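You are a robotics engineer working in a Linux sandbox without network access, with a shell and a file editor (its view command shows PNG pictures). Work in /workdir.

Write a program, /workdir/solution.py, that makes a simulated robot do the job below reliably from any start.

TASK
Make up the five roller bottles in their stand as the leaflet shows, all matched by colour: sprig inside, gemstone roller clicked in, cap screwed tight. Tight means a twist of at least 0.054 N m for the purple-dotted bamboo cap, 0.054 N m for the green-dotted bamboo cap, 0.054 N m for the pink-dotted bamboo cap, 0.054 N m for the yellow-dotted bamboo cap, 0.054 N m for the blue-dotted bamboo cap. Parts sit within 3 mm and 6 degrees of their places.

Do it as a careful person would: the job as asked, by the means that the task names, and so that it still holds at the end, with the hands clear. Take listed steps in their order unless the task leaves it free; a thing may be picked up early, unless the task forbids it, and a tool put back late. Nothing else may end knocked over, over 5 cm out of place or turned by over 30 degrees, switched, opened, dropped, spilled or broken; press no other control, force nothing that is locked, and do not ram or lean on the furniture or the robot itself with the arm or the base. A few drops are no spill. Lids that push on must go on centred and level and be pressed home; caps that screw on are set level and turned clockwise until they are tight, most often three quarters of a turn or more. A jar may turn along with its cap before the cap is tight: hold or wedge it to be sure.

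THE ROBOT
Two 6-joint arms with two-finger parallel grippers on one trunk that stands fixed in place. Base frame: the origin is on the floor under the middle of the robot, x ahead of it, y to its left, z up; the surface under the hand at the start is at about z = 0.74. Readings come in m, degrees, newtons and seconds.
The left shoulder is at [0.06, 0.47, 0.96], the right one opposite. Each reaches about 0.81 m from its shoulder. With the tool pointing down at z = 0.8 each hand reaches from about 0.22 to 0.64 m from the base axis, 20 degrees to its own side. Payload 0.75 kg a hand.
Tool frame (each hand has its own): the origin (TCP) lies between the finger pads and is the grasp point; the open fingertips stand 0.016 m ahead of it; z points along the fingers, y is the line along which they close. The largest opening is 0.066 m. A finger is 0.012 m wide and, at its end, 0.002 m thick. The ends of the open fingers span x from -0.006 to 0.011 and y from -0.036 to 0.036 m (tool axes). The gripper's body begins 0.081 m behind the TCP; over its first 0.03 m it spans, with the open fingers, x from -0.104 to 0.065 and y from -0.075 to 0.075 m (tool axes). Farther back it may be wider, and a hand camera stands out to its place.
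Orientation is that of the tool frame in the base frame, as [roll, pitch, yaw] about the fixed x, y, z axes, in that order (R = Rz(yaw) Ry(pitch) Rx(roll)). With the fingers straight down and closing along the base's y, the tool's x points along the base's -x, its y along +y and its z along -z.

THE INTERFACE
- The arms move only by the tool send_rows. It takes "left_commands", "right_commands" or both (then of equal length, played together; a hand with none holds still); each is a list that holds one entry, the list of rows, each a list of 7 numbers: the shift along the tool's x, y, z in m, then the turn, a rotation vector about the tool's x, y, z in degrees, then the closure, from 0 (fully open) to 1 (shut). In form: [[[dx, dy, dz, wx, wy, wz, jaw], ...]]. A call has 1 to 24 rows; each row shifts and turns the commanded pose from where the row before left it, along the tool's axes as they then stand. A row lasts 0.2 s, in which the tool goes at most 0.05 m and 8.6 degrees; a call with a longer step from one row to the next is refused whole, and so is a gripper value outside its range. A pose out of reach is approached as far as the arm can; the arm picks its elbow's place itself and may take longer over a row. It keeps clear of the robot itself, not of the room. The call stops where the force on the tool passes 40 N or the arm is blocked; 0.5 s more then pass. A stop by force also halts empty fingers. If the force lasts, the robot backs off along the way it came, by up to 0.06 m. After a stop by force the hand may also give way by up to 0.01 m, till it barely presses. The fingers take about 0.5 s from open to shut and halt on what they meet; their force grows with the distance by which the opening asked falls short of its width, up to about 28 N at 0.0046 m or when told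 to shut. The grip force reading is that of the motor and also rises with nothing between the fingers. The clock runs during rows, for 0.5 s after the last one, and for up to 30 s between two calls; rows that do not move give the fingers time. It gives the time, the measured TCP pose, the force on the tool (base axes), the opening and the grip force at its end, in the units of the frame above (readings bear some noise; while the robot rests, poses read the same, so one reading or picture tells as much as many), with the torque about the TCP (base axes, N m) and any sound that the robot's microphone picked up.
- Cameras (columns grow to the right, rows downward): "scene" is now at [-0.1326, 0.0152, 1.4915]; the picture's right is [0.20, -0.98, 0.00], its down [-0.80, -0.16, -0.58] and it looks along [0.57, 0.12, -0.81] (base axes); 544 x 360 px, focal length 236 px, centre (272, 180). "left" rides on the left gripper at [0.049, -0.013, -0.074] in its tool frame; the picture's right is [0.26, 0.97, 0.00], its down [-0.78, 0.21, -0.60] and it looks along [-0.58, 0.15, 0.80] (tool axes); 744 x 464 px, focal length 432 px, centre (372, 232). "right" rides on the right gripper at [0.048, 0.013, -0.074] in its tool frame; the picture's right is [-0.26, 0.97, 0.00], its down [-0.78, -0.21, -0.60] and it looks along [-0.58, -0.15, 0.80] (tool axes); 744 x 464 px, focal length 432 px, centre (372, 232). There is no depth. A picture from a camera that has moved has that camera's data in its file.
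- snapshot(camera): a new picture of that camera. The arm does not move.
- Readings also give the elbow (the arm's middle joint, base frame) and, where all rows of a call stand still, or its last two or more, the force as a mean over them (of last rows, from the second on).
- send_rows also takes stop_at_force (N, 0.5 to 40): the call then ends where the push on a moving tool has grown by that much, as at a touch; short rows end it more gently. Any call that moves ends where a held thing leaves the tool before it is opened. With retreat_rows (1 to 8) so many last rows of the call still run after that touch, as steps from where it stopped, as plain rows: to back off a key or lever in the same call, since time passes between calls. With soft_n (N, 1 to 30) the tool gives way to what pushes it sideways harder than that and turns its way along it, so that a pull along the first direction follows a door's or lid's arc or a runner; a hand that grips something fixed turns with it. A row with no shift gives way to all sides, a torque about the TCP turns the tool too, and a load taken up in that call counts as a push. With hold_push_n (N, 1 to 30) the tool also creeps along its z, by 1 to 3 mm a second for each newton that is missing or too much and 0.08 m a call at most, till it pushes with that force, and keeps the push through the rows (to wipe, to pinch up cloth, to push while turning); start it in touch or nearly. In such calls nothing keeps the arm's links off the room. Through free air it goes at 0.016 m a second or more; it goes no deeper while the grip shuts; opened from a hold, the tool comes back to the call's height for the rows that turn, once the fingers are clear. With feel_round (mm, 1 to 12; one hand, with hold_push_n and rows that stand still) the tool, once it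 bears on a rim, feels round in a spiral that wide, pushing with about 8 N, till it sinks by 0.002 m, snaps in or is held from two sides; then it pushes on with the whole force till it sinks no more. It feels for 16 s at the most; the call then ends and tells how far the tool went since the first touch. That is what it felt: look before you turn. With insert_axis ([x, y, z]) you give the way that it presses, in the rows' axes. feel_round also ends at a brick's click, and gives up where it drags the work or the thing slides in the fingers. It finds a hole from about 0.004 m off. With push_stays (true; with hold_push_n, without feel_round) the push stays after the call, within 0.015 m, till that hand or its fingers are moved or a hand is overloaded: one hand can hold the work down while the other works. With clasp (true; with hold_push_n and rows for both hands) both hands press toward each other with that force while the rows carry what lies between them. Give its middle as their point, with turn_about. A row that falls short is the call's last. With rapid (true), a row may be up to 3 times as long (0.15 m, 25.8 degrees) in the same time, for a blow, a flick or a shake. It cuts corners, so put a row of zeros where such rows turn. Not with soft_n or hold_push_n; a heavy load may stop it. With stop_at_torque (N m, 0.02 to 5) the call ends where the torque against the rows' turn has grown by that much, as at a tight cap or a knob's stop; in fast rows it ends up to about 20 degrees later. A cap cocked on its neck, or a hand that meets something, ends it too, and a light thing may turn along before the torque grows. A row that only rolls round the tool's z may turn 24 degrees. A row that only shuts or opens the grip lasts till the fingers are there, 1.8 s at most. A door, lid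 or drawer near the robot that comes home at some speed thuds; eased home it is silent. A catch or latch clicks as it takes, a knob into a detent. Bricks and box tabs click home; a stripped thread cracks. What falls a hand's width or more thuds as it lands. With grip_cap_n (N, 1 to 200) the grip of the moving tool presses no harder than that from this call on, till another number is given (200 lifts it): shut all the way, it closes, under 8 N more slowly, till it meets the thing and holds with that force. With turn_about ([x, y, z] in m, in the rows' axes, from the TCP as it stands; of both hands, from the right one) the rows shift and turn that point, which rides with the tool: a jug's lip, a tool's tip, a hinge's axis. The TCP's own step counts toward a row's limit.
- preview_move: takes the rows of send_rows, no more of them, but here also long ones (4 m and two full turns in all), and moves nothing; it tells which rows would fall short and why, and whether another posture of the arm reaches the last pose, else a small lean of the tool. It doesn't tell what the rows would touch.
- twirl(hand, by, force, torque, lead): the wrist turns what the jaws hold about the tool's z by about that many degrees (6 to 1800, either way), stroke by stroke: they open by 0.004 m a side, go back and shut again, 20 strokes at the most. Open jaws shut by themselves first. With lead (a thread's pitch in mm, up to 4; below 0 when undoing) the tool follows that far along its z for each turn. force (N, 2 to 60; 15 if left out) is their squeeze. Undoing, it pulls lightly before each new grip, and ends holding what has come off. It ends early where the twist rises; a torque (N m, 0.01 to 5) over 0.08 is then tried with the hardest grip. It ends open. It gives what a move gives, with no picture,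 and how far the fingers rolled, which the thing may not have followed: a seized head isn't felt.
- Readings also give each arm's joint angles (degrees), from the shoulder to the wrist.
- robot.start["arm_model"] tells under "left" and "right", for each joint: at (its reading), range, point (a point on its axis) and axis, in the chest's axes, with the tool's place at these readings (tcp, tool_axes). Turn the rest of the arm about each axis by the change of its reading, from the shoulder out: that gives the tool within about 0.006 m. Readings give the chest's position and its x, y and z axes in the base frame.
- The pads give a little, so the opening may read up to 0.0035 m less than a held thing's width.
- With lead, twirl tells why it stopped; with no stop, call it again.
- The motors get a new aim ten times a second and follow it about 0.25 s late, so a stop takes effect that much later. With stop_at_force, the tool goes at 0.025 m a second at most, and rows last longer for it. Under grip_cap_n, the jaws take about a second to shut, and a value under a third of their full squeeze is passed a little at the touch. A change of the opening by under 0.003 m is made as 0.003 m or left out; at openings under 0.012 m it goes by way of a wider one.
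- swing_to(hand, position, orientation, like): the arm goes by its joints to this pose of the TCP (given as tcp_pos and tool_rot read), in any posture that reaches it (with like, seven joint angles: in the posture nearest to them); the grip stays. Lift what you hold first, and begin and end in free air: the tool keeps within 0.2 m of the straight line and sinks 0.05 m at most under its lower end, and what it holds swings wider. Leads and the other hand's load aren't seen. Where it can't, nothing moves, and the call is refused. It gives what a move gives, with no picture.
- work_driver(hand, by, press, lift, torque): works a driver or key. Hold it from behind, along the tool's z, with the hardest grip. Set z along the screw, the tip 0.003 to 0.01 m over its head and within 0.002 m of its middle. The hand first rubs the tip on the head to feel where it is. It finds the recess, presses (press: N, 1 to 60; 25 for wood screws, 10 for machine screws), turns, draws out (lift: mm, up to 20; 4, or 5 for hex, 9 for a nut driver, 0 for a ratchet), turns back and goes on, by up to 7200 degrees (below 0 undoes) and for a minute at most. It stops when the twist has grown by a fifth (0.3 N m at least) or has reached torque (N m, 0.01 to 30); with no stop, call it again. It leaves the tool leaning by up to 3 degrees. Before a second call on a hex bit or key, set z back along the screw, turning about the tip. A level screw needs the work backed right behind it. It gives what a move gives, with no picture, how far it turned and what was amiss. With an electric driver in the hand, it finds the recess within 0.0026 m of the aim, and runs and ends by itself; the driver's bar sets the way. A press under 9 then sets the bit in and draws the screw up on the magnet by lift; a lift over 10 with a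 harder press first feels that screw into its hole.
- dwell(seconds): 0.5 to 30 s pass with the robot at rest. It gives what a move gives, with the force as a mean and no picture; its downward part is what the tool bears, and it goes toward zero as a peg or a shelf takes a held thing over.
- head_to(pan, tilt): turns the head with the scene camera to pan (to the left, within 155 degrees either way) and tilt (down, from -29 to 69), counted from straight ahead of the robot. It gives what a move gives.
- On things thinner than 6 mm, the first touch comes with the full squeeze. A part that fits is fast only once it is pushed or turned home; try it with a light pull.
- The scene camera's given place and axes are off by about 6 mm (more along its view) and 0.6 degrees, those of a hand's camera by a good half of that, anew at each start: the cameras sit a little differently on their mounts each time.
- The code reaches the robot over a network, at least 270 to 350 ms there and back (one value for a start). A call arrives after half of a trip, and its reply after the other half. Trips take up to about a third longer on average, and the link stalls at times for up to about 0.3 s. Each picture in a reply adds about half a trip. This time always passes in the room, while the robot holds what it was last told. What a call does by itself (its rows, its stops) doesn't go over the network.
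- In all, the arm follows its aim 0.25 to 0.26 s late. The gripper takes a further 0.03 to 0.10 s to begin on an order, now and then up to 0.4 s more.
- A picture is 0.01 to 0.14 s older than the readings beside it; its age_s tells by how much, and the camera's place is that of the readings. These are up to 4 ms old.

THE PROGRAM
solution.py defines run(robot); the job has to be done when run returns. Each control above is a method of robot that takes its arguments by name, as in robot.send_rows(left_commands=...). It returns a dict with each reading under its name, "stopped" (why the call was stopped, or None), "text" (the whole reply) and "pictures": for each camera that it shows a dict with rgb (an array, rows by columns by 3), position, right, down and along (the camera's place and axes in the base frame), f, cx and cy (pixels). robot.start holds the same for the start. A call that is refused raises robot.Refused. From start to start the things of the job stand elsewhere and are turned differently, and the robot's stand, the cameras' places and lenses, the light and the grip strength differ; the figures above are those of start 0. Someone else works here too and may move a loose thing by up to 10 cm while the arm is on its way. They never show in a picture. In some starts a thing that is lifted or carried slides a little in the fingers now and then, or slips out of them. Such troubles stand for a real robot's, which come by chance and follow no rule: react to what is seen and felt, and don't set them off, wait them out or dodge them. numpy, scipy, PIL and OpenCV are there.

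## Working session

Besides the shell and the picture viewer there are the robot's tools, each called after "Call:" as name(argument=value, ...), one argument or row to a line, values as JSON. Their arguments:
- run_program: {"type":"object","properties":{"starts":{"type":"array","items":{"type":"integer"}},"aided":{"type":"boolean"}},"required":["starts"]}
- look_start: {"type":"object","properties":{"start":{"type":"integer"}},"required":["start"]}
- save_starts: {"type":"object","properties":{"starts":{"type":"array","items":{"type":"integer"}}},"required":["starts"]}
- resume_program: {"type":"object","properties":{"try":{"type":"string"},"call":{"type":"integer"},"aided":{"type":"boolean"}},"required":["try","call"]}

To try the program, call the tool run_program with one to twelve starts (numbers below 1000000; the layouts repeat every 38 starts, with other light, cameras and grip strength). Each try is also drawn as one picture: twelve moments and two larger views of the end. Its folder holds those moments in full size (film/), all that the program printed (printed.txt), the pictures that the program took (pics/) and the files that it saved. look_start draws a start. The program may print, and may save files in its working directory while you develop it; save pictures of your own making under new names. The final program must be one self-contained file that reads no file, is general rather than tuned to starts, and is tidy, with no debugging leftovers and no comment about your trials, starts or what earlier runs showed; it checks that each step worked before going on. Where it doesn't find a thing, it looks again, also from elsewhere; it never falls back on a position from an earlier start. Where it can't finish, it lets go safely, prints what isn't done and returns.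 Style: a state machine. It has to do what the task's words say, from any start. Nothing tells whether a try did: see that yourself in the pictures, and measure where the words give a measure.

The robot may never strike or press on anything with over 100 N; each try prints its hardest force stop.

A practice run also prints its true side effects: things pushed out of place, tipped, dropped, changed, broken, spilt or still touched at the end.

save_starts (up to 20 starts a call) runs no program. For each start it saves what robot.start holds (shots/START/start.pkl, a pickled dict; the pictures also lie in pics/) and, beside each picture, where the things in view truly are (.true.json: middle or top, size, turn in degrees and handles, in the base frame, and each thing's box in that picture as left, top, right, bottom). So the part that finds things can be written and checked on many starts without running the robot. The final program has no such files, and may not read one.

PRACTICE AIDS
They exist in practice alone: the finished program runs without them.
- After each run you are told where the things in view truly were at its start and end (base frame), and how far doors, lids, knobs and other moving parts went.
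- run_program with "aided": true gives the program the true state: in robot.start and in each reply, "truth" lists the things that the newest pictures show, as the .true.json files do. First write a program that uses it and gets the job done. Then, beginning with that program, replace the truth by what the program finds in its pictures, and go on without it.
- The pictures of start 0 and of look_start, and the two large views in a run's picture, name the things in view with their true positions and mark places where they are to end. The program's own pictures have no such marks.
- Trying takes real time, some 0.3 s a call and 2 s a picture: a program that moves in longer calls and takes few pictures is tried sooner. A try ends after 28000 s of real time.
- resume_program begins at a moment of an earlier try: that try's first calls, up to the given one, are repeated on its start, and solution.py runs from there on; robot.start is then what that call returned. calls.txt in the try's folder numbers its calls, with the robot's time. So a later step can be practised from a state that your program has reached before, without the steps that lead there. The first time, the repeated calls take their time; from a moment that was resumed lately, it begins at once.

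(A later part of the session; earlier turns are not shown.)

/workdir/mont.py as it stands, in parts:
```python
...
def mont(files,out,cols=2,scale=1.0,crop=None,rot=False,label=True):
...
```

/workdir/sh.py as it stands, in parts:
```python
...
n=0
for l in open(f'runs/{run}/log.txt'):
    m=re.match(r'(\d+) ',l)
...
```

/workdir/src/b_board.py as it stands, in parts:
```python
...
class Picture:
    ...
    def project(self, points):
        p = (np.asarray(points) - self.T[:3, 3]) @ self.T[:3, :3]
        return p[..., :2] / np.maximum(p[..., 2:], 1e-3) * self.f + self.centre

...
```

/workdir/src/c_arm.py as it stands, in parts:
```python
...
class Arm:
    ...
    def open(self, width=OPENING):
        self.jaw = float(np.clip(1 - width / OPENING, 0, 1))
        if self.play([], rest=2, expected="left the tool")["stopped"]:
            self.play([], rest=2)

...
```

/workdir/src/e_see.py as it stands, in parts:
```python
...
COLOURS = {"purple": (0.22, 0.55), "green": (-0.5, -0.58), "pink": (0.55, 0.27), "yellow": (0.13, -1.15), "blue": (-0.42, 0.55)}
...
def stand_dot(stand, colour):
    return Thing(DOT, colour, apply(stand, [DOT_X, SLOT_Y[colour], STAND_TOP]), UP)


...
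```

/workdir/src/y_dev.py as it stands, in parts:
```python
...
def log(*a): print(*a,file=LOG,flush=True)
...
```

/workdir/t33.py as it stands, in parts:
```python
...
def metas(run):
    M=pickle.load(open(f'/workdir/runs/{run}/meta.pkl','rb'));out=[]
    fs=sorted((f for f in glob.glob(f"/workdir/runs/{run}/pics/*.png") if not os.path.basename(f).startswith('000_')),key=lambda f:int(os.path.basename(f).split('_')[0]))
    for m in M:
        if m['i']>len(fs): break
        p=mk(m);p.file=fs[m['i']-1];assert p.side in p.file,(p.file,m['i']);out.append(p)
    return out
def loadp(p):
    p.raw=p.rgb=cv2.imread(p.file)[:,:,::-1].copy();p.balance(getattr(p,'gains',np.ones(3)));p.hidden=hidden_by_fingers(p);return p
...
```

```bash
cd /workdir; cat src/c_arm.py; cat src/y_dev.py
```

```text
# ---------------------------------------------------------------- one arm: readings, friction, moves

OPENING, TOUCH = 0.066, 2.5


def jacobian(side, q):
    """Shift (m) and turn (rad) of the tool for a radian of each joint."""
    s = MIRROR[side]
    R1 = rot_z(s * q[0])
    R3 = R1 @ rot_y(q[1] + q[2])
    R4 = R3 @ rot_z(s * q[3])
    tool_z = (R4 @ rot_y(q[4]))[:, 2]
    elbow = R1 @ rot_y(q[1]) @ [0.0595, 0, 0.3]
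    wrist = elbow + R3[:, 2] * FORE
    axes = np.array([s * UP, R1[:, 1], R1[:, 1], s * R3[:, 2], R4[:, 1], s * tool_z])
    levers = wrist + tool_z * HAND - np.array([0 * UP, 0 * UP, elbow, wrist, wrist, wrist])
    return np.vstack([np.cross(axes, levers).T, axes.T])


def gravity_load(q):
    """The arm's weight on each joint, in the direction of its reading (N m, roughly)."""
    upper, fore = np.sin(np.radians(q[1] + BEND)) * UPPER, np.sin(np.radians(q[1] + q[2])) * FORE
    hand = (rot_y(q[1] + q[2]) @ rot_z(q[3]) @ rot_y(q[4]))[0, 2] * 0.1
    return 9.81 * np.array([0, 2.0 * upper + 1.15 * fore + 0.6 * hand, 1.15 * fore + 0.6 * hand, 0, 0, 0])


def rows_between(a, b, jaw, step=0.045, angle=8.0):
    w, shift = rotvec(a[:3, :3].T @ b[:3, :3]), b[:3, 3] - a[:3, 3]
    n = int(max(1, np.ceil(np.linalg.norm(shift) / step), np.ceil(np.linalg.norm(w) / angle)))
    return [[float(v) for v in (*(shift / n) @ (a[:3, :3] @ from_rotvec(w * i / n)), *(w / n), jaw)] for i in range(n)]


def blend(a, b, t):
    return pose(a[:3, :3] @ from_rotvec(rotvec(a[:3, :3].T @ b[:3, :3]) * t), a[:3, 3] + (b[:3, 3] - a[:3, 3]) * t)


def moved(T, shift):
    return pose(T[:3, :3], T[:3, 3] + shift)


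class Trouble(Exception):
    """A step went otherwise than it should."""


class Arm:
    """Soft joints stick until their aim leads them by a dead band; `aim` is the running estimate of that aim."""

    DROOP_PER_LOAD = np.array([0, 0.16, 0.13, 0, 0, 0])
    PLAY, PLAY_PER_LOAD = np.array([0.165, 0.22, 0.19, 0.13, 0.2, 0.18]), np.array([0, 0.085, 0.065, 0, 0, 0])
    STIFFNESS = np.array([1.35, 4.6, 4.0, 0.55, 1.45, 0.17])  # N m a degree

    def __init__(self, rig, side):
        self.rig, self.side = rig, side
        self.read(rig.robot.start)
        self.mount = inverse(forward(side, self.q)) @ Picture(rig.robot.start["pictures"][side]).given
        self.aim, self.jaw, self.cal = self.q.copy(), 0.0, None

    def settle_on(self, q, T, weight):
        """Joint angles near q that give the pose T."""
        now = forward(self.side, q)
        scale = np.r_[np.full(3, 1 / 5e-5), np.full(3, weight)]
        J = np.radians(jacobian(self.side, q)) * scale[:, None]
        r = np.r_[T[:3, 3] - now[:3, 3], np.radians(rotvec(T[:3, :3] @ now[:3, :3].T))] * scale
        return q + np.linalg.solve(J.T @ J + np.eye(6) / 0.04 ** 2, J.T @ r)

    def read(self, reply):
        s = self.side
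        T = pose(Rotation.from_euler("xyz", reply[s + "_tool_rot"], degrees=True).as_matrix(), reply[s + "_tcp_pos"])
        self.q = self.settle_on(np.delete(reply[s + "_joint angles"], 2), T, 1500.0)
        self.width, self.squeeze = reply[s + "_width"], reply[s + "_gripper_force"]
        self.force = np.array(reply.get(s + "_mean force", reply[s + "_ft_force"]), float)
        self.torque = np.array(reply[s + "_ft_torque"], float)

    @property
    def T(self):
        return self.cal.tool(self.q)

    def joints(self, T, near=None):
        near = self.q if near is None else near
        options = [q for q in self.cal.joints(T) if (q > LOW).all() and (q < HIGH).all()]
        if not options:
            raise Trouble("out of reach")
        return min(options, key=lambda q: abs(q - near).max())

    def lead(self, q, way):
        """How far the aim lies from joints that slide in these directions (0: the middle of the dead band)."""
        load = gravity_load(q)
        return way * (self.PLAY + self.PLAY_PER_LOAD * abs(load)) - self.DROOP_PER_LOAD * load

    def reckon(self, before, lead):
        """After a move that met nothing: joints that slid have the planned lead, the others lie within their band."""
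        if self.force[2] < TOUCH:
            slid = (self.q - before) ** 2 / ((self.q - before) ** 2 + 0.12 ** 2)
            gap = slid * lead + (1 - slid) * (self.aim - self.q)
            self.aim = self.q + np.clip(gap, self.lead(self.q, -1), self.lead(self.q, 1))

    def play(self, rows, rest=0, expected=None, **options):
        """Sends rows; a stop is a trouble unless its reason holds the expected word."""
        rows = rows + [[0.0] * 6 + [self.jaw]] * rest
        for i in range(0, len(rows), 24):
            reply = self.rig.call("send_rows", **{self.side + "_commands": [rows[i:i + 24]]}, **options)
            if reply["stopped"]:
                self.aim = self.q + self.lead(self.q, 0)
                if expected is None or expected not in reply["stopped"]:
                    raise Trouble(reply["stopped"])
                break
        return reply

    def send(self, aims, step=0.045, **options):
        rows = []
        for aim in aims:
            aim = np.clip(aim, LOW + 0.5, HIGH - 0.5)
            aim[2] = max(aim[2], BEND + 4)
            rows += rows_between(forward(self.side, self.aim), forward(self.side, aim), self.jaw, step)
            self.aim = aim
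        return self.play(rows, **options)

    def shift(self, shifts, **options):
        """Shifts the aim by these steps (base axes) without turning it; turning rows are played less exactly."""
        T, rows = forward(self.side, self.aim), []
        for shift in shifts:
            rows += rows_between(T, moved(T, shift), self.jaw)
            T = moved(T, shift)
        self.aim = min(joints_for(self.side, T) or [self.aim], key=lambda q: abs(q - self.aim).max())
        return self.play(rows, **options)

    def open(self, width=OPENING):
        self.jaw = float(np.clip(1 - width / OPENING, 0, 1))
        if self.play([], rest=2, expected="left the tool")["stopped"]:
            self.play([], rest=2)

    def shut(self):
        self.jaw = 1.0
        self.play([], rest=3)

    def pinch(self, point):
        """Takes a sprig, which shutting would crush, by closing to its width; the fingers often stop short of that."""
        goal = apply(self.T, point)
        for width in np.linspace(0.0066, 0.0062, 14):
            self.open(width)
            dev(self.rig, "pinched")
            if self.width < 0.0064 and self.squeeze >= 0.8:
                return
            self.open(0.0115)
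            self.place(point, goal, 0.001, 0.001, 2)

    def swing(self, q):
        """Goes by the joints to these angles; False if the robot finds no way there."""
        aim = np.clip(q + self.lead(q, np.sign(q - self.q)), LOW + 0.5, HIGH - 0.5)
        T = forward(self.side, aim)
        angles = Rotation.from_matrix(T[:3, :3]).as_euler("xyz", degrees=True)
        try:
            reply = self.rig.call("swing_to", hand=self.side, position=T[:3, 3].tolist(), orientation=angles.tolist(), like=np.insert(aim, 2, 0).tolist())
        except self.rig.robot.Refused:
            return False
        self.aim = aim
        if reply["stopped"]:
            self.aim = self.q + self.lead(self.q, 0)
            raise Trouble(reply["stopped"])
        return True

    def pushing(self, q, point, push):
        """How far the aim has to lead the joints for a point of the tool to push with that force."""
        lever = forward(self.side, q)[:3, :3] @ point
        return jacobian(self.side, q).T @ np.r_[push, np.cross(lever, push)] / self.STIFFNESS

    def press(self, q, point, push):
        return self.send([q + self.lead(q, 0) + self.pushing(q, point, push)], rest=2)

    def relax(self):
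        self.send([self.q + self.lead(self.q, 0)], rest=2)

    def bear(self, point, force, **options):
        """Shifts the aim so that a point of the tool that rests on something presses straight down that much harder."""
        J = jacobian(self.side, self.q)
        J = J[:3] + np.cross(J[3:].T, forward(self.side, self.q)[:3, :3] @ point).T
        return self.shift([np.radians(J / self.STIFFNESS) @ J.T @ (-force * UP)], **options)

    def trace(self, path, point=np.zeros(3), push=np.zeros(3), **options):
        """Leads the joints through these angles, friction allowed for, pushing all along if a force is given."""
        before, aims = self.q, []
        lead = self.lead(self.q, 0) if push.any() else self.aim - self.q
        for a, b in zip(path, path[1:]):
            lead = np.where(abs(b - a) > 0.02, self.lead(b, np.sign(b - a)), lead)
            aims.append(b + lead + self.pushing(b, point, push))
        reply = self.send(aims, **options)
        if not push.any():
            self.reckon(before, lead)
        return reply

    def follow(self, poses, **options):
        path = [self.q]
        for T in poses:
            path.append(self.joints(T, path[-1]))
        return self.trace(path, **options)

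    def line(self, T, step=0.02, **options):
        start = self.T
        n = int(max(1, np.ceil(np.linalg.norm(T[:3, 3] - start[:3, 3]) / step), np.ceil(np.linalg.norm(rotvec(start[:3, :3].T @ T[:3, :3])) / 6)))
        return self.follow([blend(start, T, (i + 1) / n) for i in range(n)], **options)

    def glide(self, by, step=0.004, slack=0.0, **options):
        """Moves the tool straight by that much without turning its aim; the height may miss by `slack`."""
        before, q, aim = self.q, self.q, self.aim
        by = self.cal.to_base[:3, :3] @ by
        start, shifts, n = forward(self.side, q)[:3, 3], [], int(np.ceil(np.linalg.norm(by) / step + 1e-6))
        for i in range(n):
            J = np.radians(jacobian(self.side, q))
            per_shift = np.linalg.solve(J.T @ J + 1e-9 * np.eye(6), J.T)[:, :3]
            low, high = np.minimum(self.lead(q, -1), aim - q), np.maximum(self.lead(q, 1), aim - q)
            want, shift = start + by * (i + 1) / n - forward(self.side, q)[:3, 3], np.zeros(3)
            for _ in range(80):
                gap = aim + per_shift @ shift - q
                slide = gap - np.clip(gap, low, high)
                miss = want - J[:3] @ slide
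                miss[2] -= np.clip(miss[2], -slack, slack)
                shift += 0.5 * miss
            q, aim = q + slide, aim + per_shift @ shift
            shifts.append(shift)
        reply = self.shift(shifts, **options)
        self.reckon(before, aim - q)
        return reply

    def place(self, point, goal, across=0.0004, height=0.001, tries=8):
        """Nudges the tool in free air until a point of it (tool axes) is that near the goal."""
        for _ in range(tries):
            miss = goal - apply(self.T, point)
            if np.hypot(*miss[:2]) < across and abs(miss[2]) < height:
                return True
            self.glide(miss, slack=0.6 * height)
        return False

    def look(self):
        picture = Picture(self.rig.call("snapshot", camera=self.side)["pictures"][self.side])
        picture.side, picture.width = self.side, self.width
        picture.q = self.settle_on(self.q, picture.given @ inverse(self.mount), 8000.0)
        self.cal.learn(picture, picture.q)
        return self.placed(picture)

    def placed(self, picture):
        """The picture with its camera where the calibration now has it."""
        picture.tool = self.cal.tool(picture.q)
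        picture.T = picture.tool @ self.cal.mount
        picture.hidden = hidden_by_fingers(picture)
        picture.balance(self.cal.gains)
        return picture

import pickle,time,os,traceback
np.set_printoptions(precision=1,suppress=True,linewidth=220)
LOG=open('log.txt','w')
NAMES=dict(purple=('lavender','amethyst','purple'),green=('rosemary','jade','green'),pink=('heather','rose q','pink'),yellow=('goldenrod','citrine','yellow'),blue=('cornflower','lapis','blue-d'))
BUDGET,TIME=4200,12000
class D: state='';tr=[];n=0;truth={};origin=None;pics=0;meta=[];t0=time.time()
def log(*a): print(*a,file=LOG,flush=True)
def mm(v): return '['+' '.join('%.1f'%x for x in np.asarray(v)*1000)+']'
def true_of(kind,colour,near=None):
    c=[(k,t) for k,t in D.truth.items() if any(k.startswith(NAMES[c_]) for c_ in ([colour] if colour else NAMES)) and (kind.name if kind is not ROLLER else 'ball') in k]
    if not c or D.origin is None: return None
    o=[(np.array(t['centre'])-D.origin,t['yaw'],t['tilt'],t['n'],k) for k,t in c]
    return min(o,key=lambda x:np.linalg.norm(x[0]-near) if near is not None else 0)
def vs(t):
    r=true_of(t.kind,t.colour,t.centre)
    return '' if r is None else ' err %s tilt %s%s%s'%(mm(t.centre-r[0]),r[2],'' if r[3]==D.n else ' (old)','' if t.colour else ' '+r[4][:6])
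GLOBALS={id(v):k for k,v in list(globals().items()) if isinstance(v,Kind)}
ALLG=[g for v in GRASPS.values() for l in v for g in l]
def dump(obj,path,robot):
    class P(pickle.Pickler):
        def persistent_id(self,o):
            if o is robot: return 'robot'
            if id(o) in GLOBALS: return 'g:'+GLOBALS[id(o)]
            if isinstance(o,type) and globals().get(o.__name__) is o and o.__module__==Job.__module__: return 'g:'+o.__name__
    with open(path,'wb') as f: P(f).dump(obj)
def load(path,robot):
    class U(pickle.Unpickler):
        def persistent_load(self,i): return robot if i=='robot' else globals()[i[2:]]
    return U(open(path,'rb')).load()
_placed=Arm.look
def _look(self):
    p=_placed(self);j=self.rig
    D.meta.append(dict({k:v for k,v in p.__dict__.items() if k not in('rgb','raw','hidden')},gains=self.cal.gains,n=D.n,i=D.pics,state=D.state,thing=j.thing and (j.thing.kind.name,j.thing.colour,j.thing.centre,j.thing.axis),held=j.held and (j.held.centre,j.held.axis),stand=j.world.stand,truth={k:t for k,t in D.truth.items() if t['n']==D.n},origin=D.origin))
    return p
Arm.look=_look
def hs(h): return '%s%s%d/%d%+d q3=%d q5=%d'%(h.arm.side[0],'E' if h.grasp.ends else 'S' if h.grasp.shallow else '',h.grasp.lean,h.grasp.roll//180,h.spin,h.q[2],h.q[4])
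def dev(j,what,*a):
    arm=j and j.arm
    if what=='call':
        D.n+=1;r=a[1];D.pics+=a[0]=='snapshot'
        for t in r.get('truth') or []:
            o=D.truth.get(t['name'])
            if o and D.origin is not None and not t['name'].startswith(('candle','drip')) and np.linalg.norm(np.array(o['centre'])-t['centre'])>(0.012 if 'sprig' in t['name'] else 0.0045) and not (j.thing and j.thing.colour and t['name'].startswith(NAMES[j.thing.colour]) and (j.thing.kind.name if j.thing.kind is not ROLLER else 'ball') in t['name'] and D.state not in('LOCATE','PLAN','SURVEY')):
                log(D.n,' MOVED',t['name'],'since',o['n'],mm(np.array(o['centre'])-D.origin),'->',mm(np.array(t['centre'])-D.origin),t['tilt'])
            D.truth[t['name']]=dict(t,n=D.n)
        if D.n>BUDGET or time.time()-D.t0>TIME: raise SystemError('budget')
        if r.get('stopped'): log(D.n,' STOP',r['stopped'][:90])
        elif a[0]!='snapshot':
            for l in r.get('text','').split('\n'):
                if l.strip() and not l.startswith(('left','right','clock','chest','head pan','truth','stops so far')): log(D.n,' TEXT',l[:200])
    elif what=='state':
        D.state=a[0].name
        if a[0] is not State.CHOOSE: log(D.n,D.state,j.thing,'t=%d'%(time.time()-D.t0))
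        if a[0] in(State.CHOOSE,State.PARK):
            pic,way,j.picture,j.way=j.picture,j.way,None,None;dump((j,D.n,D.truth,D.origin),'ck_%d.pkl'%D.n,j.robot);j.picture,j.way=pic,way
            pickle.dump(D.meta,open('meta.pkl','wb'))
    elif what=='trouble': log(D.n,' TROUBLE',a[0],'| w %.1f'%(arm.width*1000) if arm else '',mm(arm.T[:3,3]) if arm else '',arm.q if arm else '')
    elif what=='board':
        p=a[0][:3,3];D.origin=np.r_[np.round((p[:2]-[0.425,-0.015])/0.05)*0.05+[0.425,-0.015],0.749];log(' board',mm(p),'%.2f'%a[1])
    elif what=='seen': log(D.n,'  seen',a[0],mm(a[0].centre),a[0].axis*10,'m %.2f'%a[1],vs(a[0]))
    elif what=='stand':
        t=D.truth.get('roller bottle stand');log(D.n,'  stand',mm(a[0][:2,3]),'%.1f'%bearing(a[0][:3,0]),a[1],t and (mm(np.array(t['centre'])-D.origin),t['yaw']+90))
    elif what=='plan': p=a[0];D.tr=[];log('  plan',p and ('%.1f'%p.cost,hs(p.pick),'open %.1f'%(p.pick.opening*1000),hs(p.put),mm(p.goal.centre),p.final))
    elif what=='gripped': log(D.n,'  grip w %.1f f %.1f'%(arm.width*1000,arm.squeeze),'miss',mm(arm.T[:3,3]-j.way.pick.grasp.on(j.thing,j.way.pick.spin)[:3,3]),' '.join(D.tr) if j.thing.kind is SPRIG else '')
    elif what=='held':
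        T=j.picture.tool;h,m=in_hand(j.held,j.picture);log(D.n,'  held m %.2f'%m,'moved',mm(T[:3,:3]@(h.foot-j.held.foot)),'prior',vs(j.held.carried(T)),'w %.1f f %.1f'%(arm.width*1000,arm.squeeze))
    elif what=='pinched': D.tr.append('%.1f/%.1f'%(arm.width*1000,arm.squeeze))
    elif what=='note': log(D.n,'  note',*['%.2f'%x if isinstance(x,float) else x for x in a])
    elif what=='height': log(D.n,'  height',a[1],a[0].name,a[2] and '%.1f'%(a[2]*1000))
    elif what=='astray': log(D.n,' ASTRAY',a[0].q,'leg',a[1][0],a[1][-1],mm(a[0].T[:3,3]))
    elif what=='tipped': log(D.n,'  tipped',a[0],'%d'%bearing(a[1]))
    elif what=='target':
        t=D.truth.get('roller bottle stand');b=true_of(BOTTLE,a[0].colour)
        log('  entry tilt %.0f q3 %d'%(np.degrees(np.arccos(a[1].axis[2])),arm.q[2]),'seat err',mm((a[0].centre-b[0])[:2]) if b and a[0].kind is not BOTTLE else t and mm(a[0].centre[:2]-apply(pose(rot_z(t['yaw']+90),np.array(t['centre'])-D.origin),[HOLE_X,SLOT_Y[a[0].colour],0])[:2]));D.tr=[]
    elif what=='descend': D.tr.append('%.1f/%.1f/%.0f'%(np.hypot(*a[0][:2])*1000,a[1]*1000,arm.force[2]))
    elif what=='lowered': log(D.n,'  lowered',mm(a[0][:2]),'z %.1f'%(a[1]*1000),' '.join(D.tr));D.tr=[]
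    elif what=='pressed': log(D.n,'  press',a[0],mm(apply(arm.T,a[1])),arm.force)
    elif what=='stroke': log('  stroke',a[0].arm.side,a[0].grasp and (a[0].grasp.lean,a[0].grasp.roll,len(a[0].path)))
    elif what=='turned':
        s=''
        if AIDED:
            j.call('snapshot',camera=arm.side);c,b=(true_of(k,j.thing.colour) for k in(CAP,BOTTLE))
            t=D.truth['roller bottle stand']
            if c and b: s='capz %d bottle %d tilt %d rel %d stand %s %d%s'%(c[0][2]*1000,b[1],b[2],(b[1]-c[1])%360,mm((np.array(t['centre'])-D.origin)[:2]),t['tilt'],'' if c[3]==b[3]==D.n else ' (old)')
        log(D.n,'  turned %.0f'%a[0],bool(a[1]),'Mz %.2f'%arm.torque[2],s)
def run(robot):
    global AIDED
    AIDED='truth' in robot.start
    try:
        if RESUME:
            j,D.n,D.truth,D.origin=load('/workdir/runs/'+RESUME,robot);j.run(State.CHOOSE)
        else: Job(robot).run()
    except SystemError: log('BUDGET')
    except Exception: log(traceback.format_exc());raise
    finally: pickle.dump(D.meta,open('meta.pkl','wb'));log('END',D.n,'t=%d'%(time.time()-D.t0))
```

```bash
cd /workdir; cat src/e_see.py
```

```text
# ---------------------------------------------------------------- the parts and how they look

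COLOURS = {"purple": (0.22, 0.55), "green": (-0.5, -0.58), "pink": (0.55, 0.27), "yellow": (0.13, -1.15), "blue": (-0.42, 0.55)}
STAND_TOP, HOLE_FLOOR, HOLE_X, DOT_X = 0.028, 0.006, 0.005, -0.02
STAND_BOX = (np.array([-0.032, -0.122, 0.0]), np.array([0.032, 0.122, STAND_TOP]))
SLOT_Y = {colour: 0.092 - 0.046 * i for i, colour in enumerate(COLOURS)}
STRIP_HOLES = [(-0.075, 0.136 + 0.036 * i) for i in range(5)]
CIRCLE = np.stack([np.cos(np.arange(20) * np.pi / 10), np.sin(np.arange(20) * np.pi / 10)], 1) * 1.008


class Kind:
    """A body of revolution as convex pieces: (look, rings), a ring being (height above the foot, radius) in mm."""

    def __init__(self, name, length, radius, looks, pieces, mark, rest_tilt=0.0):
        self.name, self.length, self.radius, self.looks, self.rest_tilt = name, length / 1000, radius / 1000, looks, rest_tilt
        self.mark = (mark - length / 2) / 1000
        clouds = [np.vstack([np.c_[CIRCLE * r, np.full(len(CIRCLE), h - length / 2)] for h, r in rings]) / 1000 for _, rings in pieces]
        ends = np.cumsum([0] + [len(cloud) for cloud in clouds])
        self.points = np.vstack(clouds)
        self.pieces = [(looks.index(look), cloud[:, 2].mean(), slice(a, b)) for (look, _), cloud, a, b in zip(pieces, clouds, ends, ends[1:])]


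BOTTLE = Kind("bottle", 88, 11.5, ("oil", "colour"), [("oil", [(3, 9), (50, 9)]), ("colour", [(56, 11.6), (69, 11.6)])], 62.5)
SPRIG = Kind("sprig", 62, 3.2, ("stem", "colour"), [("stem", [(0, 0.8), (22, 0.8)]), ("colour", [(22, 2.2), (27, 3.1), (52, 3.0), (60, 1.7)])], 42)
ROLLER = Kind("roller", 22, 7.2, ("white", "colour"), [
    ("white", [(0, 4.5), (1, 5), (8, 5)]), ("white", [(8, 7.5), (10, 7.5)]), ("white", [(10, 6.8), (16.5, 6.8), (18.5, 5.2)]),
    ("colour", [(18.5, 4.7), (20, 3.9), (21.3, 2.5), (22, 0.5)])], 11, rest_tilt=4.0)
CAP = Kind("cap", 30, 11.5, ("bamboo", "colour", "hollow"), [
    ("hollow", [(-0.01, 8.2)]), ("bamboo", [(0, 11.5), (29, 11.5), (30, 10.5)]), ("colour", [(30.01, 8)])], 15)
DOT = Kind("dot", 0, 7.25, ("dot colour",), [("dot colour", [(0, 7.25)])], 0)


class Thing:
    """A part: its middle and its axis from the foot (the end that goes in first) to the top."""

    def __init__(self, kind, colour, centre, axis):
        self.kind, self.colour, self.centre, self.axis = kind, colour, np.asarray(centre, float), unit(axis)

    def __str__(self):
        return f"{self.colour or 'a'} {self.kind.name}"

    def at(self, height):
        return self.centre + self.axis * (height - self.kind.length / 2)

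    @property
    def foot(self):
        return self.at(0.0)

    @property
    def lies(self):
        return abs(self.axis[2]) < 0.7

    def carried(self, T):
        return Thing(self.kind, self.colour, apply(T, self.centre), T[:3, :3] @ self.axis)

    def points(self):
        x, y, z = self.axis if self.axis[2] >= 0 else -self.axis
        k = 1 / (1 + z)
        return self.kind.points @ np.array([[1 - k * x * x, -k * x * y, -x], [-k * x * y, 1 - k * y * y, -y], self.axis]) + self.centre


def ground(points):
    """The height of the table, the board or its strips under these points."""
    points = np.asarray(points)
    z = np.full(points.shape[:-1], TABLE)
    for low, high in (BOARD, SPRIG_STRIP, ROLLER_STRIP):
        z = np.where(((points[..., :2] > low[:2]) & (points[..., :2] < high[:2])).all(-1), high[2], z)
    return z


def level(heading):
    return np.array([np.cos(np.radians(heading)), np.sin(np.radians(heading)), 0.0])


def bearing(v):
    return np.degrees(np.arctan2(v[1], v[0]))


def lying(kind, colour, place, heading, floor):
    axis = level(heading) - UP * np.tan(np.radians(kind.rest_tilt))
    return Thing(kind, colour, [place[0], place[1], floor + kind.radius], axis)


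def standing(kind, colour, place, floor, way=1.0):
    return Thing(kind, colour, [place[0], place[1], floor + kind.length / 2], UP * way)


def tints(rgb):
    """Log ratios red/green and blue/green, which hardly change with the light, and the log brightness."""
    logs = np.log(np.asarray(rgb, np.float32) + 6)
    return logs[..., 0] - logs[..., 1], logs[..., 2] - logs[..., 1], logs[..., 1]


def likeness(look, red, blue, light):
    """How much pixels look like a material; about 1 more on it than beside it."""
    if look == "colour":
        return np.max([likeness(colour, red, blue, light) for colour in COLOURS], 0)
    if look.startswith("dot "):
        return 0.7 * likeness(look[4:], red, blue, light) + 0.9 * (light + blue * (COLOURS[look[4:]][1] > 0))
    if look in COLOURS:
        r, b = COLOURS[look]
        size = (r * r + b * b) ** 0.5
        along, across = (red * r + blue * b) / size ** 2, abs(red * b - blue * r) / size
        least = 0.45 if look == "yellow" else 0.3
        if look in ("pink", "purple"):
            along = along * (1 + np.clip((light - 4.9) / 0.4, 0, 1))  # they pale in strong light
        return np.clip((along - least) / (0.8 - least), 0, 1) * np.clip(2.2 - across / 0.12, 0, 1) * np.clip((light - 2.9) / 0.4, 0, 1)
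    if look == "bamboo":
        return 0.7 * np.clip((-blue - 0.15 - 0.8 * abs(red - 0.15)) / 0.25, 0, 1.2) + 0.7 * (light + red)
    if look == "white":
        return 1.2 * (light + np.minimum(0, np.minimum(red, blue))) - 2.0 * np.minimum(abs(red - blue), 0.3)
    if look == "hollow":
        return -0.6 * light - likeness("colour", red, blue, light)
    if look == "oil":
        return 1.6 * np.clip(-blue - 0.7 * red, 0.0, 0.5)
    return np.clip(-blue - red, 0, 0.6) - 0.5 * light


def hidden_by_fingers(picture):
    mask = np.zeros(picture.rgb.shape[:2], np.uint8)
    for side in (1, -1):
        for piece in FINGER[FINGER[:, 2] >= -0.0255], FINGER[FINGER[:, 2] <= -0.0245]:
            uv = picture.project(apply(picture.tool, (piece + [0, picture.width / 2, 0]) * [1, side, 1]))
            cv2.fillConvexPoly(mask, cv2.convexHull(np.clip(uv, -5000, 5000).astype(np.int32)), 1)
    return cv2.dilate(mask, np.ones((9, 9), np.uint8))


def blurred(image, sigma):
    return cv2.GaussianBlur(image, (0, 0), sigma).reshape(image.shape)


class Patch:
    """The part of a picture round a thing, resampled to a fixed scale and filtered so that outlines stand out."""

    def __init__(self, picture, thing, reach, pixel, edge):
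        self.picture, self.eye = picture, picture.T[:3, 3]
        zoom = max(0.03, (thing.centre - self.eye) @ picture.T[:3, 2]) / picture.f / pixel
        uv = picture.project(thing.points()) * zoom
        limit = np.array(picture.rgb.shape[1::-1]) * zoom
        corner = np.clip(uv.min(0) - reach / pixel, 0, limit - 8)
        size = tuple(int(v) for v in np.clip(uv.max(0) + reach / pixel, corner + 8, limit) - corner)
        warp = np.c_[np.eye(2) * zoom, -corner]
        self.zoom, self.corner, self.edge = zoom, corner, edge / pixel
        rgb = picture.rgb if zoom > 0.7 else blurred(picture.rgb, 0.4 / zoom)
        self.rgb = cv2.warpAffine(rgb, warp, size, borderMode=cv2.BORDER_REPLICATE)
        self.valid = (cv2.warpAffine(picture.hidden, warp, size, borderValue=1) == 0).astype(np.float32)[..., None]
        self.spread = [blurred(self.valid, self.edge * k) + 1e-4 for k in (0.25, 1.0)]
        seen = tints(self.rgb)
        looks = [look.replace("colour", thing.colour or "colour") for look in thing.kind.looks]
        layers, self.inks = [likeness(look, *seen).astype(np.float32) for look in looks], [tuple(row) for row in np.eye(4)]
        if thing.kind is BOTTLE:
            glare = cv2.morphologyEx(layers[0], cv2.MORPH_CLOSE, np.ones((int(0.009 / pixel),) * 2, np.uint8))
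            layers[0] = np.where(self.rgb.min(-1) > 190, glare, layers[0])
            self.inks[1] = (float(thing.colour in ("green", "yellow")), 1, 0, 0)
        self.evidence = self.outlines(np.stack(layers, -1))

    def outlines(self, image):
        image = image * self.valid
        return self.valid * (blurred(image, self.edge * 0.25) / self.spread[0] - blurred(image, self.edge) / self.spread[1])

    def draw(self, thing, points):
        canvas = np.zeros_like(self.evidence)
        uv = (np.clip(self.picture.project(points) * self.zoom - self.corner, -2000, 2000) * 16).astype(np.int32)
        eye_height = (self.eye - thing.centre) @ thing.axis
        for look, _, span in sorted(thing.kind.pieces, key=lambda piece: -abs(piece[1] - eye_height)):
            cv2.fillConvexPoly(canvas, cv2.convexHull(uv[span]), self.inks[look], cv2.LINE_8, 4)
        if thing.kind is BOTTLE:
            rings = [cv2.convexHull(ring) for ring in np.split(uv[-2 * len(CIRCLE):], 2)]
            if abs(eye_height - BOTTLE.mark) > 0.0065:
                cv2.fillConvexPoly(canvas, rings[int(eye_height > BOTTLE.mark)], (0, 0.15, 0, 0), cv2.LINE_8, 4)
            area, through = cv2.intersectConvexConvex(*(ring.astype(np.float32) for ring in rings))
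            if area > 0:
                cv2.fillConvexPoly(canvas, through.astype(np.int32), (0, 0, 0, 0), cv2.LINE_8, 4)
        return canvas

    def score(self, thing, points):
        return float(np.vdot(self.draw(thing, points), self.evidence))

    def agreement(self, thing):
        """Sums over the thing's outline: model times picture, model squared, picture squared."""
        model = self.outlines(self.draw(thing, thing.points()))
        near = blurred(abs(model), self.edge * 0.7) > 0.03
        return np.array([np.vdot(model, self.evidence), np.vdot(model, model), np.vdot(self.evidence * near, self.evidence)])


class Sight:
    """A thing as several pictures show it."""

    def __init__(self, pictures, thing, fine=True, reach=0.016):
        scale = (0.006, 0.0004, 0.0014) if fine else (reach, 0.001, 0.0035)
        self.patches = [Patch(picture, thing, *scale) for picture in pictures]
        self.step = scale[2] * 0.7

    def score(self, thing):
        points = thing.points()
        return sum(patch.score(thing, points) for patch in self.patches)

    def match(self, thing):
        """0 to 1: how well the outlines agree, less where they are faint."""
        both, model, seen = sum(patch.agreement(thing) for patch in self.patches) + 1e-6
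        return float(both / np.sqrt(model * seen) * np.clip(both / model / 0.35, 0, 1))

    def fit(self, thing, shifts, turns=()):
        """The pose that fits best, shifted along and turned about the given axes."""
        shifts, turns = np.reshape(shifts, (-1, 3)), np.reshape(turns, (-1, 3)) / (0.4 * max(thing.kind.length, 0.01))

        def posed(x):
            axis = cv2.Rodrigues(x[len(shifts):] @ turns)[0] @ thing.axis if len(turns) else thing.axis
            return Thing(thing.kind, thing.colour, thing.centre + x[:len(shifts)] @ shifts, axis)

        n = len(shifts) + len(turns)
        x = np.zeros(n)
        for step in (self.step, -0.5 * self.step):
            options = {"initial_simplex": x + np.vstack([np.zeros(n), np.eye(n)]) * step, "xatol": 0.08 * self.step, "fatol": np.inf, "maxfev": 30 * n}
            x = minimize(lambda v: -self.score(posed(v)), x, method="Nelder-Mead", options=options).x
        return posed(x)

    def settle(self, thing):
        """The best pose of a thing that rests level at its present height."""
        return self.fit(thing, np.eye(3)[:2], [UP] if thing.lies else [])


def views_of(thing, pictures, most=5):
    """The nearest pictures that show the thing clear of the fingers."""
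    points = np.vstack([thing.at(thing.kind.length / 2 + thing.kind.mark) + np.vstack([np.eye(3), -np.eye(3)]) * 0.006])
    good = []
    for picture in pictures:
        uv = picture.project(points)
        if picture.within(uv, 4).all() and not picture.hidden[uv[:, 1].astype(int), uv[:, 0].astype(int)].any():
            good.append(picture)
    def cost(picture):
        ray = picture.T[:3, 3] - points.mean(0)
        end_on = thing.kind in (BOTTLE, SPRIG) and abs(unit(ray) @ thing.axis) > 0.93
        return np.linalg.norm(ray) + 0.2 * end_on

    return sorted(good, key=cost)[:most]


def from_above(pictures, window, height, front=0.0, pixel=0.0025):
    """The pictures laid on a surface and seen from above, each grid point moved by `front` toward the camera."""
    x, y = np.meshgrid(*(np.arange(a, b, pixel) for a, b in zip(*window)), indexing="ij")
    grid = np.stack([x, y, 0 * x], -1)
    grid[..., 2] = height(grid)
    layers = []
    for picture in pictures:
        toward = (picture.T[:3, 3] - grid) * [1, 1, 0]
        uv = picture.project(grid + toward * (front / (np.linalg.norm(toward, axis=-1, keepdims=True) + 1e-6)))
        valid = picture.within(uv, 2) & (sample(picture.hidden, uv) == 0)
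        if valid.any():
            layers.append((tints(sample(blurred(picture.rgb, 1.0), uv)), valid.astype(np.float32)))
    return grid, layers


def spots(view, look, radius, most):
    """Places where a blob of that look and size stands out all round in all the pictures, the clearest first."""
    grid, layers = view
    size = radius / (grid[1, 0, 0] - grid[0, 0, 0])
    ring = [np.round(level(heading)[:2] * size * 1.9).astype(int) for heading in range(0, 360, 45)]
    total, count = np.zeros(grid.shape[:2], np.float32), 0.5
    for seen, valid in layers:
        weight = blurred(valid, size * 0.45)
        image = blurred(likeness(look, *seen).astype(np.float32) * valid, size * 0.45) / (weight + 1e-3)
        rise = np.sort([(image - np.roll(image, step, (0, 1))) * np.roll(weight, step, (0, 1)) for step in ring], 0)[:4].mean(0)
        weight = valid * blurred(valid, size) ** 4
        total, count = total + weight * np.sqrt(np.clip(rise, 0, 0.5)), count + weight
    total = blurred(total / count, size * 0.3)
    peaks = (total == cv2.dilate(total, np.ones((5, 5), np.uint8))) & (total > 0.1)
    return grid[peaks][np.argsort(-total[peaks])[:most]]


def best_pose(kind, colour, spot, upright, pictures):
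    """The resting pose that fits best round a spot, and how well it matches."""
    guesses = rest_guesses(kind, colour, spot, upright)
    pictures = views_of(guesses[0], pictures, 4)
    if not pictures:
        return guesses[0], 0.0
    sight = Sight(pictures, guesses[0], fine=False, reach=0.02 + kind.length * (kind.mark > 0 and not upright))
    thing = max((sight.settle(guess) for guess in sorted(guesses, key=sight.score)[-1 if upright else -3:]), key=sight.score)
    if not upright and sight.match(thing) > 0.12:
        guesses = sorted(rest_guesses(kind, colour, thing.at(kind.length / 2 + kind.mark), upright), key=sight.score)[-3:]
        thing = max([thing] + [sight.settle(guess) for guess in guesses], key=sight.score)
    if sight.match(thing) < 0.2:
        return thing, 0.0
    return refined(thing, pictures)


def refined(thing, pictures):
    sight, options = Sight(pictures, thing), [thing]
    if thing.kind in (ROLLER, CAP):
        options.append(Thing(thing.kind, thing.colour, thing.centre, thing.axis * ([-1, -1, 1] if thing.lies else -1)))
    thing = max((sight.settle(option) for option in options), key=sight.score)
    if thing.lies or thing.kind is CAP:
        thing = true_rest(thing, pictures)
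    return thing, Sight(pictures, thing, fine=False).match(thing)


def rest_guesses(kind, colour, spot, upright):
    """The ways in which a thing whose mark shows at that spot may rest."""
    near = [spot + np.array([i, j, 0]) * 0.35 * kind.radius for i in range(-3, 4) for j in range(-3, 4) if i * i + j * j < 11]
    near.sort(key=lambda place: np.linalg.norm(place - spot))
    if upright:
        return [standing(kind, colour, place, 0.0 if kind is SPRIG else ground(place)) for place in near]
    marks = [spot] + [spot + level(heading) * 0.7 * kind.radius for heading in range(0, 360, 72)]
    poses = [(mark - level(heading) * kind.mark, heading) for i, mark in enumerate(marks) for heading in range(i * 7, 360, 20 if i == 0 else 30)]
    guesses = [lying(kind, colour, place, heading, float(ground(place))) for place, heading in poses]
    return guesses + [standing(kind, colour, place, float(ground(place)), way) for place in near[:9] for way in (1, -1) if kind is CAP]


def true_rest(thing, pictures):
    """A thing on an edge or against another rests higher or aslant: frees its pose where that fits clearly better."""
    pictures = views_of(thing, pictures)
    rays = np.array([unit(picture.T[:3, 3] - thing.centre) for picture in pictures])
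    if len(rays) < 2 or (rays @ rays.T).min() > 0.96:
        return thing
    across = unit(np.cross(thing.axis, UP if thing.lies else level(0)))
    turns = [across, np.cross(across, thing.axis)]
    free = Sight(pictures, thing, fine=False).fit(thing, np.eye(3), turns)
    sight = Sight(pictures, free)
    free = sight.fit(free, np.eye(3), turns)
    differs = abs(free.centre[2] - thing.centre[2]) > 0.0015 or abs(np.arcsin(free.axis[2]) - np.arcsin(thing.axis[2])) > 0.12
    return free if differs and sight.score(free) > 1.1 * sight.score(thing) else thing


def search(kind, colour, pictures, window, most, leaflet=None):
    """Things of a kind that the pictures show in a window (low and high corner), each with its match, the best first."""
    found = []
    for upright in (True, False) if kind in (BOTTLE, SPRIG) else (False,):
        height = kind.length / 2 + kind.mark if upright else kind.radius
        view = from_above(pictures, window, lambda grid: height + (0.0 if upright and kind is SPRIG else ground(grid)), kind.radius * upright)
        places = spots(view, colour if kind in (BOTTLE, SPRIG) else kind.looks[0], max(kind.radius, 0.005), 60)
        for spot in [spot for spot in places if leaflet is None or leaflet_gap(spot[None], leaflet)[0] > -0.002][:most]:
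            if not any(np.linalg.norm(thing.centre - spot) < kind.radius for thing, match in found if match > 0.6):
                found.append(best_pose(kind, colour, spot, upright, pictures))
    kept = []
    for thing, match in sorted(found, key=lambda pair: -pair[1]):
        sunk = kind is not SPRIG and thing.centre[2] < ground(thing.centre) + 0.3 * kind.radius
        if not sunk and all(np.linalg.norm(thing.centre - other.centre) > 1.6 * kind.radius for other, _ in kept):
            kept.append((thing, match))
    return kept


def in_strip(colour, pictures):
    """The sprig of a colour in that hole of the strip in which it shows best, and its match."""
    options = []
    for hole in STRIP_HOLES:
        sprig = standing(SPRIG, colour, hole, 0.0)
        views = views_of(sprig, pictures)
        options.append((sprig, Sight(views, sprig, fine=False).match(sprig) if views else 0.0))
    return max(options, key=lambda pair: pair[1])


def find_all(kind, colours, pictures, window, leaflet):
    """The likeliest loose things of a kind, one for each of the colours, with their matches."""
    if kind in (ROLLER, CAP):
        return search(kind, None, pictures, window, 16, leaflet)[:len(colours) + 1] if colours else []
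    found = []
    for colour in colours:
        options = [in_strip(colour, pictures)] if kind is SPRIG else []
        if not options or options[0][1] < 0.2:
            options += search(kind, colour, pictures, window, 4, leaflet)[:1]
        found += sorted(options, key=lambda pair: -pair[1])[:1]
    return found


def still_there(thing, pictures):
    """A resting thing's pose, looked for right where it is expected, and how well it matches."""
    pictures = views_of(thing, pictures)
    if not pictures:
        return thing, 0.0
    thing = Sight(pictures, thing, fine=False).settle(thing)
    thing = Sight(pictures, thing).settle(thing)
    return thing, Sight(pictures, thing, fine=False).match(thing)


def in_hand(held, picture):
    """The pose (tool axes) in which the picture shows a held part, and how well it matches."""
    thing, y = held.carried(picture.tool), picture.tool[:3, 1]
    across = unit(np.cross(y, thing.at(thing.kind.length / 2 + thing.kind.mark) - picture.T[:3, 3]))
    shifts = [y, across] + [np.cross(across, y)] * (thing.kind is BOTTLE)
    for fine in (False, True):
        thing = Sight([picture], thing, fine).fit(thing, shifts)
    return thing.carried(inverse(picture.tool)), Sight([picture], thing, fine=False).match(thing)


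def colour_of(thing, pictures):
    """The colour of a roller's ball or a cap's dot; None where too little of it shows."""
    votes = np.zeros(len(COLOURS))
    for patch in Sight(views_of(thing, pictures), thing).patches:
        inside = cv2.erode(patch.draw(thing, thing.points())[..., 1], np.ones((3, 3))) * patch.valid[..., 0] > 0.5
        seen = tints(patch.rgb[inside])
        votes += [likeness(colour, *seen).sum() for colour in COLOURS]
    second, first = np.sort(votes)[-2:]
    return list(COLOURS)[votes.argmax()] if first > 40 and first > 4 * second else None


def stand_dot(stand, colour):
    return Thing(DOT, colour, apply(stand, [DOT_X, SLOT_Y[colour], STAND_TOP]), UP)


def fit_stand(stand, pictures, fine=True):
    """The stand's pose from those of its dots that show near their expected places, and how many did."""
    expected, seen = [], []
    for colour in COLOURS:
        dot = stand_dot(stand, colour)
        views = views_of(dot, pictures, 4)
        if views:
            found = dot if fine else Sight(views, dot, fine=False).settle(dot)
            sight = Sight(views, found)
            found = sight.settle(found)
            if sight.match(found) > 0.42:
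                expected.append(dot.centre)
                seen.append(found.centre)
    if not seen:
        return stand, 0
    a, b = np.array(expected) - np.mean(expected, 0), np.array(seen) - np.mean(seen, 0)
    R = rot_z(np.degrees(np.cross(a, b)[:, 2].sum() / ((a * a).sum() + 2e-4)))
    return pose(R, np.mean(seen, 0) - R @ np.mean(expected, 0)) @ stand, len(seen)


def find_stand(pictures, window):
    """The stand's pose from its row of dots; None if it doesn't show."""
    view = from_above(pictures, window, lambda grid: STAND_TOP)
    dots = [(colour, spot) for colour in COLOURS for spot in spots(view, "dot " + colour, 0.006, 6)]
    best = (2, None)
    for (one, a), (other, b) in itertools.combinations(dots, 2):
        span = SLOT_Y[one] - SLOT_Y[other]
        if span and abs(np.linalg.norm(a - b) - span) < 0.006:
            R = rot_z(bearing(a - b) - 90)
            stand = pose(R, a - R @ [DOT_X, SLOT_Y[one], STAND_TOP])
            count = sum(np.linalg.norm(stand_dot(stand, colour).centre - spot) < 0.005 for colour, spot in dots)
            best = max(best, (count, stand), key=lambda pair: pair[0])
    if best[1] is None:
        return None
    stand, count = fit_stand(best[1], pictures, fine=False)
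    return stand if count >= 2 else None


def find_leaflet(pictures):
    """The leaflet's lower front edge: a pose at its middle (x into the leaflet) and half its width; None if there is none."""
    grid, layers = from_above(pictures, ((0.145, -0.38), (0.3, 0.38)), lambda grid: TABLE)
    pale = sum(valid * (abs(red - blue) < 0.22) for (red, blue, _), valid in layers) / (sum(valid for _, valid in layers) + 1e-3)
    mask = cv2.morphologyEx((pale > 0.6).astype(np.uint8), cv2.MORPH_OPEN, np.ones((5, 15), np.uint8))
    columns = np.nonzero(mask.any(0))[0]
    if len(columns) < 60:
        return None
    edge = grid[mask.argmax(0)[columns], columns]
    pairs = [np.polyfit(edge[[i, i + 40], 1], edge[[i, i + 40], 0], 1) for i in range(0, len(edge) - 40, 3)]
    on_line = max((abs(np.polyval(line, edge[:, 1]) - edge[:, 0]) < 0.004 for line in pairs), key=np.sum)
    line, ends = np.polyfit(edge[on_line, 1], edge[on_line, 0], 1), edge[on_line][[0, -1], 1]
    half = max(np.ptp(ends) / 2, 0.42 - np.ptp(ends) / 2)
    return pose(rot_z(-np.degrees(np.arctan(line[0]))), [np.polyval(line, ends.mean()) - 0.003, ends.mean(), TABLE]), half


def leaflet_gap(points, leaflet):
    """How far points lie outside the space that the leaning leaflet takes up."""
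    p = apply(inverse(leaflet[0]), points)
    return np.max([0.34 * p[:, 2] - 0.94 * p[:, 0], abs(p[:, 1]) - leaflet[1], p[:, 2] - 0.27], 0)


def sprig_inside(bottle, picture):
    """How much the oil under a bottle's band varies from side to side, as it does with a sprig in it."""
    sideways = unit(np.cross(bottle.centre - picture.T[:3, 3], UP))
    u, z = np.meshgrid(np.arange(-0.007, 0.0071, 0.0005), np.arange(0.032, 0.045, 0.0005))
    strip = sample(picture.rgb, picture.project(bottle.foot + u[..., None] * sideways + z[..., None] * UP))
    red, blue, light = tints(blurred(strip.astype(np.float32), 1.2)[:, 4:-4] + 8)
    return float(np.median(np.linalg.norm(np.ptp([red, 0.5 * blue, 0.5 * light], axis=2), axis=0)))


def height_in_place(seat, kind, picture):
    """The height of a part's foot in or on the bottle that belongs in a seat; None if the picture doesn't show it there."""
    bottle, match = still_there(seat, [picture])
    dev(None, "seen", bottle, match)
    if match < 0.3 or np.linalg.norm(bottle.centre - seat.centre) > 0.0035:
        return None
    if kind in (BOTTLE, SPRIG):
        dev(None, "note", "sprig", sprig_inside(bottle, picture))
        return seat.foot[2] if kind is BOTTLE or sprig_inside(bottle, picture) > 0.22 else None
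    guesses = [standing(kind, bottle.colour, bottle.centre, height) for height in np.arange(0.08, 0.1, 0.001)]
    thing = max(guesses, key=Sight([picture], guesses[8], fine=False).score)
    thing = Sight([picture], thing).fit(thing, [UP, unit(np.cross(UP, thing.centre - picture.T[:3, 3]))])
    match = Sight([picture], thing, fine=False).match(thing)
    dev(None, "seen", thing, match)
    return thing.foot[2] if match > 0.3 and thing.foot[2] < 0.092 else None
```

```bash
cd /workdir; cat t33.py; cat t51.py; grep -n "second look" runs/045_start*/log.txt
```

```text
from dev import *
def metas(run):
    M=pickle.load(open(f'/workdir/runs/{run}/meta.pkl','rb'));out=[]
    fs=sorted((f for f in glob.glob(f"/workdir/runs/{run}/pics/*.png") if not os.path.basename(f).startswith('000_')),key=lambda f:int(os.path.basename(f).split('_')[0]))
    for m in M:
        if m['i']>len(fs): break
        p=mk(m);p.file=fs[m['i']-1];assert p.side in p.file,(p.file,m['i']);out.append(p)
    return out
def loadp(p):
    p.raw=p.rgb=cv2.imread(p.file)[:,:,::-1].copy();p.balance(getattr(p,'gains',np.ones(3)));p.hidden=hidden_by_fingers(p);return p
def crop(p,c,half=0.055,size=240):
    """upright view about point c"""
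    d=unit(c-p.T[:3,3]);r=unit(np.cross(d,UP));dn=np.cross(d,r)
    a,b=np.meshgrid(np.linspace(-half,half,size)*0.6,np.linspace(-half,half,size*5//3))
    return sample(p.rgb,p.project(c+a[...,None]*r+b[...,None]*dn))[:,:,::-1].copy()
if __name__=='__main__':
  ims=[]
  for run in ('027_start1','027_start5'):
    for p in metas(run):
        if p.thing and p.thing[0]=='sprig' and p.state=='VERIFY':
            loadp(p);im=crop(p,apply(p.stand,[HOLE_X,SLOT_Y[p.thing[1]],0.055]));cv2.putText(im,'%d %s'%(p.n,p.thing[1]),(3,14),0,.5,(0,255,255));ims.append(im)
            print(run,p.n,p.thing[1],[(k,(np.array(t['centre'])-p.origin)*1000,t['tilt']) for k,t in p.truth.items() if 'sprig' in k and k.startswith(NAMES[p.thing[1]])])
  mont(ims,'v/a.png',5)
from t33 import *
import collections
C=collections.Counter();E=[]
for run in sorted(os.path.basename(d) for d in glob.glob('runs/031_start*'))[:7]:
    for p in metas(run):
        if p.thing and p.state=='INSERT' and p.stand is not None and p.held:
            loadp(p);s,n=fit_stand(p.stand,[p],fine=False);C[p.thing[0],n]+=1
            t=p.truth.get('roller bottle stand');col=p.thing[1];h=[HOLE_X,SLOT_Y[col],0]
            if n and t:
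                tr=apply(pose(rot_z(t['yaw']+90),np.array(t['centre'])-p.origin),h)[:2]
                E.append((n,np.linalg.norm(apply(s,h)[:2]-apply(p.stand,h)[:2])*1000,np.linalg.norm(apply(s,h)[:2]-tr)*1000,np.linalg.norm(apply(p.stand,h)[:2]-tr)*1000))
print(sorted(C.items()));E=np.array(E)
for n in range(1,6):
    e=E[E[:,0]==n]
    if len(e): print(n,len(e),np.percentile(e[:,1:],[50,90,100],axis=0).T.round(1).tolist())
runs/045_start2/log.txt:36:84   note second look at the stand False
runs/045_start2/log.txt:159:410   note second look at the stand False
runs/045_start2/log.txt:245:678   note second look at the stand False
runs/045_start2/log.txt:306:921   note second look at the stand False
runs/045_start2/log.txt:346:1059   note second look at the stand True
runs/045_start2/log.txt:414:1216   note second look at the stand False
runs/045_start2/log.txt:450:1360   note second look at the stand False
runs/045_start2/log.txt:534:1596   note second look at the stand False
runs/045_start22/log.txt:36:83   note second look at the stand False
runs/045_start22/log.txt:74:177   note second look at the stand False
runs/045_start22/log.txt:155:375   note second look at the stand False
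runs/045_start22/log.txt:225:598   note second look at the stand False
runs/045_start22/log.txt:275:752   note second look at the stand False
runs/045_start22/log.txt:400:1125   note second look at the stand False
runs/045_start22/log.txt:512:1455   note second look at the stand False
runs/045_start22/log.txt:572:1636   note second look at the stand False
runs/045_start22/log.txt:598:1693   note second look at the stand False
runs/045_start5/log.txt:36:82   note second look at the stand False
runs/045_start5/log.txt:74:180   note second look at the stand False
runs/045_start5/log.txt:167:403   note second look at the stand False
runs/045_start5/log.txt:254:657   note second look at the stand False
runs/045_start5/log.txt:273:704   note second look at the stand False
runs/045_start5/log.txt:324:859   note second look at the stand False
runs/045_start5/log.txt:387:1073   note second look at the stand False
runs/045_start5/log.txt:451:1307   note second look at the stand False
```

```bash
cd /workdir; cat > t55.py <<'EOF'
from t33 import *
import re
ims=[]
for run in ('045_start2','045_start5','045_start22'):
    ns=[int(l.split()[0]) for l in open(f'runs/{run}/log.txt') if 'second look' in l]
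    ms=metas(run)
    for n in ns[:4]:
        i=[k for k,p in enumerate(ms) if p.n==n][0]
        for p in ms[i-1:i+1]:
            loadp(p);im=p.rgb[:,:,::-1].copy()
            for c in COLOURS:
                uv=p.project(stand_dot(p.stand,c).centre[None])[0]
                if np.isfinite(uv).all() and abs(uv).max()<3000: cv2.circle(im,tuple(int(v) for v in uv),8,(0,0,255),2)
            im=cv2.resize(im,None,fx=.5,fy=.5);cv2.putText(im,'%s %d %s %s'%(run[-2:],p.n,p.thing[1],p.thing[0]),(3,14),0,.5,(0,255,255));ims.append(im)
mont(ims[:16],'v/a.png',4)
EOF
python t55.py
```

```text
(no output)
```

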